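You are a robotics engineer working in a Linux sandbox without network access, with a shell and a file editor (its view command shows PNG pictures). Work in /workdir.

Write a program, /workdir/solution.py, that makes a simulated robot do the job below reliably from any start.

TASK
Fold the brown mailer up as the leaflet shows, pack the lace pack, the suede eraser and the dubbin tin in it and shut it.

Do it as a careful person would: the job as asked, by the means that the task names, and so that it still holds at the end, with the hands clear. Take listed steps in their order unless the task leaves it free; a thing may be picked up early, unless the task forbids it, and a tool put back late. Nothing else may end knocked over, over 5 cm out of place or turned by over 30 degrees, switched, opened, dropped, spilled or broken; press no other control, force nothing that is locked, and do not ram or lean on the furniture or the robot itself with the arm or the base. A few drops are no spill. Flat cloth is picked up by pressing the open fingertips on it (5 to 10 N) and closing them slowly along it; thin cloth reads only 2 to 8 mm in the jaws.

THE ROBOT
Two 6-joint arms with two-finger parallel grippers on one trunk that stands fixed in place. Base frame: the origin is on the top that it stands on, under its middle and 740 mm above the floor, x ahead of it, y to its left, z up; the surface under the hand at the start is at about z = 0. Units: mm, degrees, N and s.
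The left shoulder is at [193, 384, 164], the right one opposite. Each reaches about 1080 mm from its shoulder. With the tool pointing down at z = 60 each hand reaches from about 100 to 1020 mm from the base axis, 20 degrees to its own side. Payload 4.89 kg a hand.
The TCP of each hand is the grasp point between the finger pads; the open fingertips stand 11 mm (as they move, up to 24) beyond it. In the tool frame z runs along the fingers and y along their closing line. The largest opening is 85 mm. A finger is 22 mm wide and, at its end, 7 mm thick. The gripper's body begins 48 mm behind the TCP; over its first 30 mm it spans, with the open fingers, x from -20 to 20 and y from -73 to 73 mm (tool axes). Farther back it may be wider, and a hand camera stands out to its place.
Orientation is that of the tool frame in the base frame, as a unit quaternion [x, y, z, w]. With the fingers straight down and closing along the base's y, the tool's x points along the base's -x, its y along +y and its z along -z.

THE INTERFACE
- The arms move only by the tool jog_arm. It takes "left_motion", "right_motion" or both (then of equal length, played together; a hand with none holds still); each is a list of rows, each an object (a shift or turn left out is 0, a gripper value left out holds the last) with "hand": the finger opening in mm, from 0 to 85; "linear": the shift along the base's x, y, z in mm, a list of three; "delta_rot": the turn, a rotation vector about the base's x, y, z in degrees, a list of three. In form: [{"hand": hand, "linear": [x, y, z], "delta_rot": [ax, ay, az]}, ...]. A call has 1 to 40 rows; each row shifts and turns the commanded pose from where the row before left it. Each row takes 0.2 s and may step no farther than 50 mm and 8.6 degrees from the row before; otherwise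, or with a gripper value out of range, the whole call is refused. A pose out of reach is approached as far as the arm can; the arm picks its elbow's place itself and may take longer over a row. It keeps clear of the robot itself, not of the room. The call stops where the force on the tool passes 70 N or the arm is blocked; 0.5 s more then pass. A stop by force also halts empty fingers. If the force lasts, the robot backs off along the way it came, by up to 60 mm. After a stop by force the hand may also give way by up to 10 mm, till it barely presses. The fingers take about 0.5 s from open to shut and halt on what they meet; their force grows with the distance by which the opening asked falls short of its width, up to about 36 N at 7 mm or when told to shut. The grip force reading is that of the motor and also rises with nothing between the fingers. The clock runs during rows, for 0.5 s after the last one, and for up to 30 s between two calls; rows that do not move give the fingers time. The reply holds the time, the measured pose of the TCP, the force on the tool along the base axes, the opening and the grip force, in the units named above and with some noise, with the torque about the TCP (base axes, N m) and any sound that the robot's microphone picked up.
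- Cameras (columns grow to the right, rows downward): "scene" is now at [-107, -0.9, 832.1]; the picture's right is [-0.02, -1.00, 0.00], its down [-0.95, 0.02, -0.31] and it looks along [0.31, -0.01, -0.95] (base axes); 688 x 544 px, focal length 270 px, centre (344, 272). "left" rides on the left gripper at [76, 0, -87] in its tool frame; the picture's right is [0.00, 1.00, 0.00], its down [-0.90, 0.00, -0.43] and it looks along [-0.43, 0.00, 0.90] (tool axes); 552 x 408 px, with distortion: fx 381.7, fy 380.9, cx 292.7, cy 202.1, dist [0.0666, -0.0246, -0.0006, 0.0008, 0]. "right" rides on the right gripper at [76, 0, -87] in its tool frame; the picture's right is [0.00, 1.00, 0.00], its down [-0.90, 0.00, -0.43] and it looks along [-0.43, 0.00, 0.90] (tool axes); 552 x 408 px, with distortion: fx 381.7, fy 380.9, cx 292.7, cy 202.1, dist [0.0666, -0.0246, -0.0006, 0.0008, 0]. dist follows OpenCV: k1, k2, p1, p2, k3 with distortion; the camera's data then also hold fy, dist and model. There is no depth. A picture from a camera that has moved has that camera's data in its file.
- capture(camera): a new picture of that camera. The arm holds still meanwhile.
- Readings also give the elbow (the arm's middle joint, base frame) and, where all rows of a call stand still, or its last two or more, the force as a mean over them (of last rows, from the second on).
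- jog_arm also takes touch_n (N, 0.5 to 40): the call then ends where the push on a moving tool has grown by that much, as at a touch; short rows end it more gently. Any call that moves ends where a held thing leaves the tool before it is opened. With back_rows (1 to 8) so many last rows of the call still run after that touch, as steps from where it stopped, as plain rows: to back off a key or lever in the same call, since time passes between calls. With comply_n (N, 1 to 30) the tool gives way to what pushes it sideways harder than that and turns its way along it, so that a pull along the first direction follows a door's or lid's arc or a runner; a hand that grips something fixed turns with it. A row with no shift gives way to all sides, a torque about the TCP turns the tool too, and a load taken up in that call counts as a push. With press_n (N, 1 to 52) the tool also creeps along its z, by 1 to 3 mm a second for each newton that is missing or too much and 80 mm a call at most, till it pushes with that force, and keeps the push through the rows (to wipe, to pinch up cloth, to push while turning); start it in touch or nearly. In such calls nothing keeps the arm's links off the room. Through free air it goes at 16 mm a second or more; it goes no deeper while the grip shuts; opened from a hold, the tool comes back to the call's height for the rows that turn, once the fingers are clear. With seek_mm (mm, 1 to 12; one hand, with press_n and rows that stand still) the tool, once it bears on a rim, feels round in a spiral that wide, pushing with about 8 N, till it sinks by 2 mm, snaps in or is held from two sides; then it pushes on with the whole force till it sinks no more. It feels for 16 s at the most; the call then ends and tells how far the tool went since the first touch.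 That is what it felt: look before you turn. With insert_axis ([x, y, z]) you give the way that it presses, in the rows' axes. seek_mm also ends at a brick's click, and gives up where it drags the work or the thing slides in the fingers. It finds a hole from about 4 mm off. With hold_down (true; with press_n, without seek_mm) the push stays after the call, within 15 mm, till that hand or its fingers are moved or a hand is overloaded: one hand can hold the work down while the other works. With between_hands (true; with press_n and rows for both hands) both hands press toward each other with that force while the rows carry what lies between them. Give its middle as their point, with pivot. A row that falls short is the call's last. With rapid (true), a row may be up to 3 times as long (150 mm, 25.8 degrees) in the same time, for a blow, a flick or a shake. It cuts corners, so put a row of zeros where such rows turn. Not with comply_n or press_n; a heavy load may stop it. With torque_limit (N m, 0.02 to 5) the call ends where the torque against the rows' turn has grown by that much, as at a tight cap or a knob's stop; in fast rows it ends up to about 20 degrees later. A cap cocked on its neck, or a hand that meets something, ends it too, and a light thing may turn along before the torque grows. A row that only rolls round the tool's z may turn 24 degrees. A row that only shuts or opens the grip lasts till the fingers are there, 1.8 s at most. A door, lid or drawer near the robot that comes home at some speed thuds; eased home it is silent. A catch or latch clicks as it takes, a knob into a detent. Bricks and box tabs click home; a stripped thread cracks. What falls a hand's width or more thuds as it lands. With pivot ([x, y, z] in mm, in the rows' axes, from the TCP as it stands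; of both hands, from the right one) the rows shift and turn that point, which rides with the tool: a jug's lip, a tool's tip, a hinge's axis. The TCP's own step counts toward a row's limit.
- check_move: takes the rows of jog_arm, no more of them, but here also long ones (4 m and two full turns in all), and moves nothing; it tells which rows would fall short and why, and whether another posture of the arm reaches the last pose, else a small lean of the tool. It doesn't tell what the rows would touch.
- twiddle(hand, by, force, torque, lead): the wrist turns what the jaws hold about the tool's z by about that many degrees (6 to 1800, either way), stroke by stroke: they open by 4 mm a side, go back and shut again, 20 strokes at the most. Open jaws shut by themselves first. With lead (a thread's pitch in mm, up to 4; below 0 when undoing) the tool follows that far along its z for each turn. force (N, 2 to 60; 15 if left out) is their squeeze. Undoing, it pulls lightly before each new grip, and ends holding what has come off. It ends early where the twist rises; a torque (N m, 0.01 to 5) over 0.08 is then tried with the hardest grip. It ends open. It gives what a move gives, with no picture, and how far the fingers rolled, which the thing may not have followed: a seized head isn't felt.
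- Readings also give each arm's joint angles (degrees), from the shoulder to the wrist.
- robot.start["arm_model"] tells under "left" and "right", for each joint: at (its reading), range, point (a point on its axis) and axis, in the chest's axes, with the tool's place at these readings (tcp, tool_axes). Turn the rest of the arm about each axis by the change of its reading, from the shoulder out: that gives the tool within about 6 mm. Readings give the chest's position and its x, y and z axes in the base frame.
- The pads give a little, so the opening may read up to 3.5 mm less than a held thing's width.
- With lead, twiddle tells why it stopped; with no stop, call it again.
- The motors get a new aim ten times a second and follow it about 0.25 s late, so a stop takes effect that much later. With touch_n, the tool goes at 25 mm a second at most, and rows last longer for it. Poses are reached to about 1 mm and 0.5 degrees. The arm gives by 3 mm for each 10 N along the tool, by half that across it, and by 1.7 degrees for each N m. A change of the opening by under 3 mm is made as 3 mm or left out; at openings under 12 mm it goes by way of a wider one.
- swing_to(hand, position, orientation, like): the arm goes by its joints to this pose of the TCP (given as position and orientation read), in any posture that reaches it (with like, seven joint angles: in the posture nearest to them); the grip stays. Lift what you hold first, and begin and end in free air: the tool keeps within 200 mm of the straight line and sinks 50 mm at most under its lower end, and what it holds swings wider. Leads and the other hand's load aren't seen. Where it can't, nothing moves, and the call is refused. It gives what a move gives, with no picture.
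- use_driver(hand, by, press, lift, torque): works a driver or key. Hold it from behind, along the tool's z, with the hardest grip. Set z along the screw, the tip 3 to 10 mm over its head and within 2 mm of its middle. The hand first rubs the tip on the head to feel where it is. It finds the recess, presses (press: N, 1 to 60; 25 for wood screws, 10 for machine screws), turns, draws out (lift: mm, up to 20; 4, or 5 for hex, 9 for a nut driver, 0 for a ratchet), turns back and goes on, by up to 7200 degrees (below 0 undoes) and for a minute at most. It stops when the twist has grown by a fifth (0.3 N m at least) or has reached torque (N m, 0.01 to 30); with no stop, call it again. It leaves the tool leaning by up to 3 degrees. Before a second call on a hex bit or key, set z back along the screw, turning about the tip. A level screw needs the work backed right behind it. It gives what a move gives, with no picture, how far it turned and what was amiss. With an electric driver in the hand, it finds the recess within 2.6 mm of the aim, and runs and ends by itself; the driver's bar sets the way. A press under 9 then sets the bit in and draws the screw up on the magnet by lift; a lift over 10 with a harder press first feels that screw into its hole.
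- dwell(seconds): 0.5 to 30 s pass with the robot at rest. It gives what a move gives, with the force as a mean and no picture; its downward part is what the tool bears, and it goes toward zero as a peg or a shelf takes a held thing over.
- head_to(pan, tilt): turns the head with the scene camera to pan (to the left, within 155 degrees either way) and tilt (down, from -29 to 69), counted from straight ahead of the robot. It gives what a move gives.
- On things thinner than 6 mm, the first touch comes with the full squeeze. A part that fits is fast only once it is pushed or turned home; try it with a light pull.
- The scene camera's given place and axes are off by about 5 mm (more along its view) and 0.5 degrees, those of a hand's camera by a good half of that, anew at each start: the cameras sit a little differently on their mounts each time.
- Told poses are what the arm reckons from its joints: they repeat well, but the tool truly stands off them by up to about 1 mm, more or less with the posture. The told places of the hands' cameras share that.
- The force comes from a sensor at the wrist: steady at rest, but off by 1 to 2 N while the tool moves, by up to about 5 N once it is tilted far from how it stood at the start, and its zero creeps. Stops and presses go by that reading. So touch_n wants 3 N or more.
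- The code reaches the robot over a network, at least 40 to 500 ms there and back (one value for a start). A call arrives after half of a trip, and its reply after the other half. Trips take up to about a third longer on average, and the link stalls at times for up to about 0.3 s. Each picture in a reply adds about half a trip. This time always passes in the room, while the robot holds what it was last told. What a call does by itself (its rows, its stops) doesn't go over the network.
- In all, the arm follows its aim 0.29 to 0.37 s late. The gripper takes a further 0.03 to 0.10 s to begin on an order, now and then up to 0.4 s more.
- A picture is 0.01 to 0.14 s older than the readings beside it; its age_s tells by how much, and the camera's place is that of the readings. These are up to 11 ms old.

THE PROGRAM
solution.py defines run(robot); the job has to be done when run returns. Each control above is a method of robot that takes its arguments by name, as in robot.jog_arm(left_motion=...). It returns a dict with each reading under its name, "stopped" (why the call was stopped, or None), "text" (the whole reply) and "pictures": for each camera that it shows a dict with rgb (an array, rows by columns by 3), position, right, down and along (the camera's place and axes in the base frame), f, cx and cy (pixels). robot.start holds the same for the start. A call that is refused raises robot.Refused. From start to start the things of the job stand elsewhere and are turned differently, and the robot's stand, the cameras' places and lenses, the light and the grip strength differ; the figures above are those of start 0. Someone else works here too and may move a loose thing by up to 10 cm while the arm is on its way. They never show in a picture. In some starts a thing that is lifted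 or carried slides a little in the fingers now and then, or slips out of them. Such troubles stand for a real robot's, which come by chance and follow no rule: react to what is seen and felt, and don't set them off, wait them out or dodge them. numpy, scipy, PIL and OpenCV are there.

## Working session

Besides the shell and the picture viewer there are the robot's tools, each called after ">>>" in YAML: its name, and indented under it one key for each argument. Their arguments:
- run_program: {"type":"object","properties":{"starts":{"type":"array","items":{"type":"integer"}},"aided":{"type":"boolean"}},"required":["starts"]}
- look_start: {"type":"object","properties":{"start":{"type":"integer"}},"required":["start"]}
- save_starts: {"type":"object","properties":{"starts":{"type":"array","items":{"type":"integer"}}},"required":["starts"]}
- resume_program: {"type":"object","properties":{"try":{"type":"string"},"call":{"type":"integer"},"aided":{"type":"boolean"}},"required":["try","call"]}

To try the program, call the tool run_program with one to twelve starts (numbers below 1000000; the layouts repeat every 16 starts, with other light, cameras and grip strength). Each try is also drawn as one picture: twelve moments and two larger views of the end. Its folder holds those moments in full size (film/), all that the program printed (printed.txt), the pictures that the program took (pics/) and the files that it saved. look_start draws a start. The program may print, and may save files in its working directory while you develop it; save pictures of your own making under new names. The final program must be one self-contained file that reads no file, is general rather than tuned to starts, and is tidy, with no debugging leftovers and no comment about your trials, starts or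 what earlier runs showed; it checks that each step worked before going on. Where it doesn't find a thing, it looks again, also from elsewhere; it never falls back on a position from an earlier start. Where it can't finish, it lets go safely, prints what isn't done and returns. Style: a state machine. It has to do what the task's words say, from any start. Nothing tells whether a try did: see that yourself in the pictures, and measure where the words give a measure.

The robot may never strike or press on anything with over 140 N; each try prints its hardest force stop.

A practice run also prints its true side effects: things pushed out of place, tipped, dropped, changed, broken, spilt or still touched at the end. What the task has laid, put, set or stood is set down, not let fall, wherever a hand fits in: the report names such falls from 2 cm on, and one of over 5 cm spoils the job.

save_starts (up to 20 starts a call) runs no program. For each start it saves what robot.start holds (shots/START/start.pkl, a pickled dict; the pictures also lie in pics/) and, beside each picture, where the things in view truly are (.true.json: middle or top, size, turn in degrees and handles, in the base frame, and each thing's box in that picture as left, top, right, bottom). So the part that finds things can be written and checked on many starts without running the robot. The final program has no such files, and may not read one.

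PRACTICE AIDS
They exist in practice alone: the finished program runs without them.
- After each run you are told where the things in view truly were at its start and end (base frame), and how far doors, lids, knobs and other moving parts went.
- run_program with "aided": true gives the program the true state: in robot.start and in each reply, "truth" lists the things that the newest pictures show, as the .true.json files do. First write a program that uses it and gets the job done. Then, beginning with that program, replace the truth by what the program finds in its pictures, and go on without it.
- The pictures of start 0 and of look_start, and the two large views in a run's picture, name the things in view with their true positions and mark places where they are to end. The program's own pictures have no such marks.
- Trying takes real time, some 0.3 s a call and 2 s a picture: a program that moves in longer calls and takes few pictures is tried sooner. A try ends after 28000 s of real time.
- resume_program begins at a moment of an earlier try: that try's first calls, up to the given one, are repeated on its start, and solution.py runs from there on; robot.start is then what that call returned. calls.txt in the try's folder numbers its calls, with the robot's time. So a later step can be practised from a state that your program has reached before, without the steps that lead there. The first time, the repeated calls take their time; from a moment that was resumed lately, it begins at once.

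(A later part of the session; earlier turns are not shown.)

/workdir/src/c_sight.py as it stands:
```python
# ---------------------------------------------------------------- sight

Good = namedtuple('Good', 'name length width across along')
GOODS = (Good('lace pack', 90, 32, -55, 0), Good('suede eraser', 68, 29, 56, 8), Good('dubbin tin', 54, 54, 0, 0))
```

View /workdir/tmp/m.png

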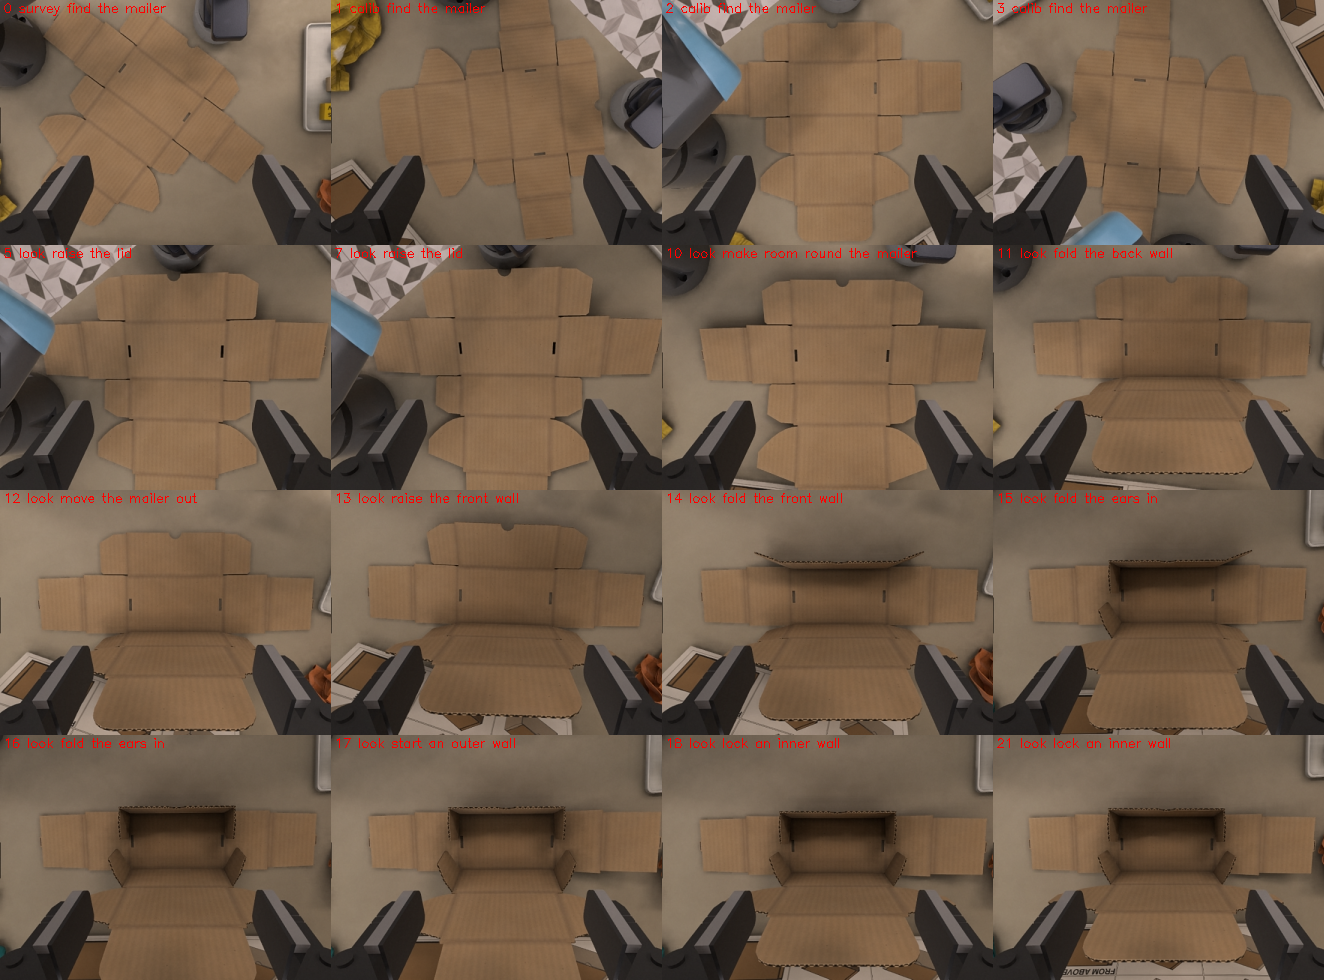

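```bash
cd /workdir; wc -l src/*.py dev/*.py; cat mk.sh
```

```text
   293 src/a_core.py
   136 src/b_paths.py
     6 src/c_sight.py
   363 src/d_job.py
    88 dev/base.py
    25 dev/chk.py
    53 dev/d_rig.py
    27 dev/e1.py
    14 dev/e10.py
    14 dev/e11.py
    11 dev/e12.py
    17 dev/e13.py
    35 dev/e14.py
    26 dev/e15.py
    10 dev/e16.py
    31 dev/e17.py
     7 dev/e2.py
     8 dev/e3.py
    16 dev/e4.py
    28 dev/e5.py
    15 dev/e6.py
     9 dev/e7.py
    12 dev/e8.py
    13 dev/e9.py
    90 dev/geo.py
    55 dev/kin.py
    15 dev/lay.py
   227 dev/m1_core.py
    78 dev/m2_paths.py
   246 dev/m3_steps.py
    16 dev/mont.py
    21 dev/p1.py
    22 dev/p2.py
    28 dev/p3.py
    24 dev/p4.py
    39 dev/p5.py
    19 dev/p6.py
    29 dev/p7.py
    16 dev/p8.py
    14 dev/show.py
    19 dev/t1.py
    11 dev/t10.py
     4 dev/t11.py
    15 dev/t12.py
    19 dev/t13.py
    19 dev/t14.py
     6 dev/t15.py
    14 dev/t16.py
     8 dev/t17.py
    27 dev/t2.py
    26 dev/t3.py
    19 dev/t4.py
    16 dev/t5.py
    16 dev/t6.py
    22 dev/t7.py
     8 dev/t8.py
    13 dev/t9.py
    28 dev/tools.py
    87 dev/x_truth.py
  2573 total
#!/bin/sh
cd /workdir && cat src/a_core.py src/b_paths.py src/c_sight.py src/d_job.py > solution.py
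for f in "$@"; do cat dev/$f.py >> solution.py; done
python3 -m py_compile solution.py
```

```bash
cd /workdir; cat src/a_core.py src/b_paths.py src/c_sight.py
```

```text
"""Fold the mailer, pack the three goods and shut the lid.

The job is a state machine: each state works one stroke with both hands, then the right hand's
camera measures the mailer, and the state is left only when its goal is seen or heard to hold.
"""
import re
from collections import namedtuple

import cv2
import numpy as np
from scipy.optimize import least_squares
from scipy.spatial.transform import Rotation

X, Y, Z = np.eye(3)
LEFT, RIGHT = -1, 1
HIGH = 290.0


class Failed(Exception):
    """A stroke did not go as planned."""


class Slipped(Failed):
    """The fingers lost what they held."""


# ---------------------------------------------------------------- poses

def vec(*values):
    return np.array(values, float)


def unit(v):
    return v / np.linalg.norm(v)


def cosd(degrees):
    return np.cos(np.radians(degrees))


def sind(degrees):
    return np.sin(np.radians(degrees))


def spin(degrees):
    """Matrix of a rotation vector."""
    return Rotation.from_rotvec(degrees, degrees=True).as_matrix()


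def bearing(azimuth, tilt=90):
    """Unit vector that leans from the vertical by tilt toward an azimuth."""
    return vec(cosd(azimuth) * sind(tilt), sind(azimuth) * sind(tilt), cosd(tilt))


def fingertip(opening):
    """How far the fingertips stand beyond the TCP."""
    return np.interp(opening, [0, 20, 40, 60, 85], [23.8, 23.9, 22.5, 18.9, 10.8])


def between(knots, count):
    """The knots of a path with count points on each leg."""
    return [point for a, b in zip(knots, knots[1:]) for point in np.linspace(a, b, count + 1)[1:]]


class Pose(namedtuple('Pose', 'point axes offset opening')):
    """A point of the tool (offset, in tool axes) at a place, with the jaws' opening."""

    @property
    def tcp(self):
        return self.point - self.axes @ self.offset

    def shifted(self, shift):
        return self._replace(point=self.point + shift)

    def backed(self, distance):
        return self.shifted(-distance * self.axes[:, 2])

    def at_height(self, z):
        return self.shifted((z - self.point[2]) * Z)

    def raised(self):
        return self.at_height(max(self.point[2], HIGH))

    def opened(self, opening):
        return self._replace(opening=opening)

    def turned(self, centre, axis, degrees):
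        turn = spin(axis * degrees)
        return self._replace(point=centre + turn @ (self.point - centre), axes=turn @ self.axes)


class Frame:
    """A frame on the table; side LEFT mirrors it, so one stroke serves both sides."""

    def __init__(self, x, y, yaw, z=0.0, side=RIGHT):
        self.x, self.y, self.yaw, self.z = x, y, yaw, z
        self.origin = vec(x, y, z)
        self.axes = np.column_stack([side * bearing(yaw), bearing(yaw + 90), Z])

    def mirrored(self, side):
        return Frame(self.x, self.y, self.yaw, self.z, side)

    def point(self, u, v, z):
        return self.origin + self.axes @ vec(u, v, z)

    def way(self, u, v, z):
        return self.axes @ vec(u, v, z)

    def local(self, point):
        return (point - self.origin) @ self.axes

    def near(self, other, distance, degrees=180):
        return np.linalg.norm(self.origin - other.origin) < distance and abs(self.yaw - other.yaw) < degrees

    def tool(self, tip, camera, lean=(0, 0), lead=0.0, opening=0.0):
        """Fingertip at tip, wrist leaning (azimuth, tilt), camera toward an azimuth.

        lead moves the reference point along the tool's x, to an edge of the fingertip."""
        z = -self.axes @ bearing(*lean)
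        x = self.axes @ bearing(camera)
        x = unit(x - z * (x @ z))
        return Pose(self.point(*tip), np.column_stack([x, np.cross(z, x), z]),
                    vec(lead, 0, fingertip(opening)), opening)

    def against(self, spot, normal, camera, lean=(0, 0)):
        """Shut fingertip touching a spot on a face that has this outward normal."""
        pose, normal = self.tool(spot, camera, lean), self.way(*normal)
        return pose.shifted(normal * (np.abs(normal @ pose.axes[:, :2]) @ [11, 7]))


BASE = Frame(0, 0, 0)


# ---------------------------------------------------------------- hands

class Link:
    """The robot, its newest readings and the clicks that it has heard."""

    def __init__(self, robot):
        self.robot, self.reading, self.clicks = robot, robot.start, 0

    def call(self, control, **arguments):
        try:
            self.reading = getattr(self.robot, control)(**arguments)
        except self.robot.Refused as refusal:
            raise Failed(f'the robot refused a move: {refusal}')
        self.clicks += self.reading['text'].count('click')
        return self.reading['stopped']


class Hand:
    """One arm, moved along lists of poses."""

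    def __init__(self, link, side):
        self.link, self.name = link, 'left' if side == LEFT else 'right'
        self.home = BASE.tool((350, 240 if side == LEFT else -340, HIGH), -110 * side)
        self.aim = self.measured(self.home).opened(float(self.read('opening')))

    def read(self, what):
        return np.array(self.link.reading[f'{self.name}_{what}'], float)

    def measured(self, like):
        """The pose that the arm reports, referred to the same tool point as like."""
        axes = Rotation.from_quat(self.read('orientation')).as_matrix()
        return like._replace(point=self.read('position') + axes @ like.offset, axes=axes)

    def track(self, poses, step, turn):
        """Poses on the way through the given ones, one for each row."""
        track, last = [], self.aim
        for pose in poses:
            start = last.tcp + last.axes @ pose.offset
            twist = Rotation.from_matrix(pose.axes @ last.axes.T).as_rotvec(degrees=True)
            count = int(max(np.linalg.norm(pose.point - start) / step, np.linalg.norm(twist) / turn)) + 1
            track += [Pose(start + share * (pose.point - start), spin(twist * share) @ last.axes, pose.offset,
                           last.opening + share * (pose.opening - last.opening))
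                      for share in np.arange(1, count + 1) / count]
            last = pose
        return track

    def rows(self, track):
        return [{'linear': (pose.tcp - last.tcp).tolist(),
                 'delta_rot': Rotation.from_matrix(pose.axes @ last.axes.T).as_rotvec(degrees=True).tolist(),
                 'hand': float(np.clip(pose.opening, 0, 85))}
                for last, pose in zip([self.aim] + track, track)]

    def jog(self, rows, **options):
        return self.link.call('jog_arm', **{self.name + '_motion': rows}, **options)

    def move(self, *poses, step=44.0, turn=8.0, holding=False):
        """Follow the poses, step mm a row. Card that leaves the jaws matters only when holding."""
        track = self.track(poses, step, turn)
        while track:
            part, track = track[:40], track[40:]
            stopped = self.jog(self.rows(part))
            if not stopped:
                self.aim = part[-1]
                continue
            row = re.search(r'row (\d+)', stopped)
            done = int(np.clip(int(row.group(1)), 1, len(part))) if row else len(part)
            self.aim = self.measured(part[done - 1])
            if 'left the tool' not in stopped:
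                raise Failed(f'the {self.name} arm {stopped}')
            if holding:
                raise Slipped(f'the {self.name} hand lost its hold')
            track = self.track(part[done:] + track or part[-1:], step, turn)

    def fly(self, *poses, **options):
        """Move through free air and check that the arm got there."""
        goal = poses[-1]
        for _ in range(3):
            self.move(*poses, **options)
            self.aim, poses = self.measured(goal), [goal]
            if np.linalg.norm(self.aim.point - goal.point) < 1.2:
                return
        if np.linalg.norm(self.aim.point - goal.point) > 4:
            raise Failed(f'the {self.name} arm cannot reach {goal.point.round()}')

    def reach(self, *poses):
        """Travel above everything, and come down to the first pose."""
        start, end = self.aim.raised(), poses[0].raised()
        passes_shoulder = (start.point[1] - 440) * (end.point[1] - 440) < 0
        detour = [self.home.shifted(vec(40, 200, 10))] if passes_shoulder else []
        self.fly(start, *detour, end, *poses)

    def grip(self, opening):
        """Set the jaws, wait for them and return what they read."""
        self.jog([{'hand': opening}] * 4)
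        self.aim = self.aim.opened(opening)
        return float(self.read('opening'))

    def pinch(self, pose, opening, approach=0):
        """Come astride one sheet of card and shut the jaws on it."""
        self.reach(pose.opened(opening).backed(approach), pose.opened(opening))
        if not 1.5 < self.grip(0) < 8:
            raise Failed('there is no card between the jaws')

    def withdraw(self):
        """Let go of the card, and draw the fingers straight back."""
        if self.aim.point[2] > HIGH - 10:
            return
        if self.aim.opening + 1.5 < self.read('opening') < 60:
            self.grip(min(float(self.read('opening')) + 22, 85))
        self.move(self.aim.backed(20), step=10)
        self.move(self.aim.backed(25), self.aim.backed(25).raised())

    def park(self):
        """Clear the way for the other hand."""
        self.withdraw()
        if np.linalg.norm(self.aim.point - self.home.point) > 20:
            self.reach(self.home)

    def feel(self, pose, force=3.0, step=1.0, missed=None):
        """Move toward the pose till the tool touches; missed is the complaint if it does not."""
        touched = self.jog(self.rows(self.track([pose], step, 8.0)[:40]), touch_n=force)
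        self.aim = self.measured(pose)
        if touched and 'as much as was asked' not in touched:
            raise Failed(f'the {self.name} arm {touched}')
        if missed and not touched:
            raise Failed(missed)
        return touched

    def land(self, pose, force=3.0):
        """Come down till the fingertips touch, near the pose."""
        self.reach(pose.shifted(12 * Z))
        self.feel(pose.shifted(-8 * Z), force, missed='there is nothing under the fingers')

    def bear(self, force):
        """Press down on what the fingertips touch, and keep the push."""
        self.jog([{}] * 6, press_n=force, hold_down=True, insert_axis=[0, 0, -1])
        self.aim = self.measured(self.aim)

    def hold(self, pose, force):
        """Come down on the card and keep it pressed to the table."""
        self.land(pose, 4)
        self.bear(force)

    def catch_edge(self, pose, way, force):
        """From beside a cut edge, press the fingertip on it so that friction can lift it."""
        if pose.point[2] < 3:
            self.land(pose.at_height(0))
            self.move(self.aim.shifted(0.35 * Z))
        else:
            self.reach(pose)
        self.feel(self.aim.shifted(23 * way), step=0.7, missed='the edge of the card is not there')
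        idle = self.read('wrist_force')
        for _ in range(10):
            lack = (force * way + self.read('wrist_force') - idle) * [1, 1, 0]
            if np.linalg.norm(lack) < 1:
                break
            self.move(self.aim.shifted(unit(lack) * np.clip(0.4 * np.linalg.norm(lack), 0.5, 2.5)), step=1)
        return self.aim


# ---------------------------------------------------------------- paths
# In a mailer's frame u runs to the right and v toward the lid, from the middle of the floor.

FLAT_PLACE = Frame(210, -115, -85)
FRONT_PLACE = Frame(278, -80, -72)
EAR_PLACES = {RIGHT: Frame(282, -78, -78), LEFT: Frame(295, -75, -93)}
SIDE_PLACES = {LEFT: Frame(295, -75, -93), RIGHT: Frame(290, 10, -85)}
BOX_PLACE = Frame(315, -20, -82)
LEFT_ASIDE = BASE.tool((200, 770, 320), 180)

SIDE_RAISE = [(256, 34, 0, 0), (243, 46, 0, 0), (221, 80, 8, 0), (168, 108, 25, 40), (118, 122, 35, 85),
              (80, 125, 35, 85), (58, 119, 35, 85), (42, 103, 35, 80)]
SIDE_REGRIP = [(70, 135, 35, 85), (85, 100, 35, 85)]
SIDE_ROLL = [(34, 80, 35, 68), (40, 56, 20, 53), (56, 36, 5, 35), (59, 21, 0, 32)]
SIDE_SQUEEZE = [(25, 21), (19, 21), (14, 21), (11, 21), (10, 20), (9, 18.5), (8, 17), (7, 15.5)]
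FLAP_CREASE = [(-3, 3), (-15, 30), (-28, 60), (-38, 85), (-42, 105)]
FLAP_GATHER = [(-8, 25, 24, 80), (0, 52, 24, 80), (8, 75, 24, 80), (10, 95, 22, 70), (10, 110, 20, 52),
               (10, 120, 20, 38.8), (30, 120, 0, 38.8), (47, 120, -17, 38.8), (64, 120, -34, 38.8)]
LID_PUSH = [(64, 36, -34, 38.8), (68, 36, -5, 62), (78, 30, 0, 62), (86, 25, 0, 62), (90, 25, 0, 62)]


def on_wall(end, angle, along, out=0.0):
    """(v, z) of a point of the front (-1) or back (1) wall, out from its middle plane."""
    return end * (51.5 + along * cosd(angle) + out * sind(angle)), 1.6 + along * sind(angle) - out * cosd(angle)


def on_lid(lid, flap, along, out=0.0):
    """(v, z) of a point along the flap from its crease (below 0: along the lid), out from its outside."""
    angle = lid + flap * (along > 0)
    return (vec(51.5, 77.1) + 99.5 * vec(-sind(lid), cosd(lid)) + along * vec(-sind(angle), cosd(angle))
            + (out + 1.6) * vec(cosd(angle), sind(angle)))


def floor_hold_pose(M):
    return M.tool((40, -8, 7), -130, (-130, 18), opening=70)


def panel_hold_pose(M):
    return M.tool((158, 0, 3.2), 20, (20, 28), lead=11)


def side_hold_pose(M):
    return M.tool((92.3, 10, 78), 0, (0, 25))


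def front_pinch_pose(M, u=50, lean=12):
    return M.tool((u, -51.5, 42), 0, (0, lean))


def flap_pinch_pose(M, angle, u=0, lean=0):
    """Jaws on the tuck flap, with the back wall and the lid standing at this angle."""
    return M.tool((u, 51.5, 206), 0, (0, lean)).turned(M.point(0, 51.5, 1.6), np.cross(M.way(0, 1, 0), Z), angle - 90)


def chain_hook_pose(M, angle):
    """Finger behind the far end of the tuck flap."""
    camera, tilt = np.interp(angle, [40, 72], [0, 70]), np.interp(angle, [40, 50, 72], [0, 8, 34])
    return M.against((10, *on_wall(1, angle, 241)), (0, 1, 0), camera, (90, tilt)).backed(-24)


def back_push_pose(M, angle):
    along = np.interp(angle, [76, 82, 90, 100], [190, 150, 105, 58])
    tilt = np.interp(angle, [90, 100, 150], [36, 33, 0])
    return M.against((10, *on_wall(1, angle, along, 1.6)), (0, sind(angle), -cosd(angle)), 70, (90, tilt))


def front_hook_pose(M, angle, below=14):
    v, z = on_wall(-1, angle, 75.5, 1.6)
    return M.tool((-30, v, max(z - below, 2)), -90, lead=-11)


def front_push_pose(M, angle):
    lean = -90, np.interp(angle, [110, 150], [0, 10])
    return M.against((-30, *on_wall(-1, angle, 58, 1.6)), (0, -sind(angle), -cosd(angle)), -90, lean)


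def ear_spot(end, angle, along, height):
    spot = (85 + along * cosd(angle) + 1.6 * sind(angle),
            end * (51.5 - along * sind(angle) + 1.6 * cosd(angle)), height)
    return spot, (sind(angle), end * cosd(angle), 0)


def back_ear_pose(M, angle, along=34):
    return M.against(*ear_spot(1, angle, along, 16), -5, (-5, 45))


def front_ear_pose(M, angle):
    return M.against(*ear_spot(-1, angle, 30, 48), 0)


def side_pose(M, u, z, lean, opening):
    """Jaws across the side wall, the inner finger's tip at (u, z)."""
    centre = (u + opening / 2 * cosd(lean), -16, z - opening / 2 * sind(lean))
    return M.tool(centre, -90, (0, lean), opening=opening)


def wing_pose(M, angle):
    spot = (77.5 + 40 * cosd(angle) + 1.6 * sind(angle), 51.5 - 40 * sind(angle) + 1.6 * cosd(angle), 125)
    lean = np.interp(angle, [40, 100, 170], [10, -55, -62]), np.interp(angle, [100, 170], [20, 32])
    return M.against(spot, (sind(angle), cosd(angle), 0), -90, lean)


def crease_pose(M, lid, flap):
    """Jaws on the tuck flap, pointing at its crease."""
    return M.tool((42, *on_lid(lid, flap, 30, -1.6)), 0, (-90, lid + flap))


def jaws_across(M, tip, finger, lean, opening):
    """Jaws across the lid with the front (-1) or the rear (1) finger's tip at (v, z); lean is backward."""
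    v, z = tip - finger * opening / 2 * vec(cosd(lean), -sind(lean))
    return M.tool((20, v, z), 0, (90, lean), opening=opening)


def gather_pose(M, lid, flap, lean, opening):
    return jaws_across(M, on_lid(lid, flap, 36), -1, lean, opening)


def lid_pose(M, lid, behind, lean, opening):
    return jaws_across(M, on_lid(lid, 0, -behind), 1, lean, opening)


def carry_pose(M, along, across, z, width):
    """Jaws across a good whose length runs along M's u, with its middle over (along, across)."""
    return M.tool((along, across, z), 0, (0, 12), opening=width)


def view_pose(eye, target, below):
    """The hand's camera at eye, looking at target, with the picture's lower side toward below."""
    along = unit(target - eye)
    down = unit(below - along * (below @ along))
    x, z = -0.903 * down - 0.429 * along, -0.429 * down + 0.903 * along
    axes = np.column_stack([unit(x), np.cross(down, along), unit(z)])
    tip = vec(0, 0, fingertip(85))
    return Pose(eye + axes @ (tip - vec(76, 0, -87)), axes, tip, 85.0)


# ---------------------------------------------------------------- sight

Good = namedtuple('Good', 'name length width across along')
GOODS = (Good('lace pack', 90, 32, -55, 0), Good('suede eraser', 68, 29, 56, 8), Good('dubbin tin', 54, 54, 0, 0))
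```

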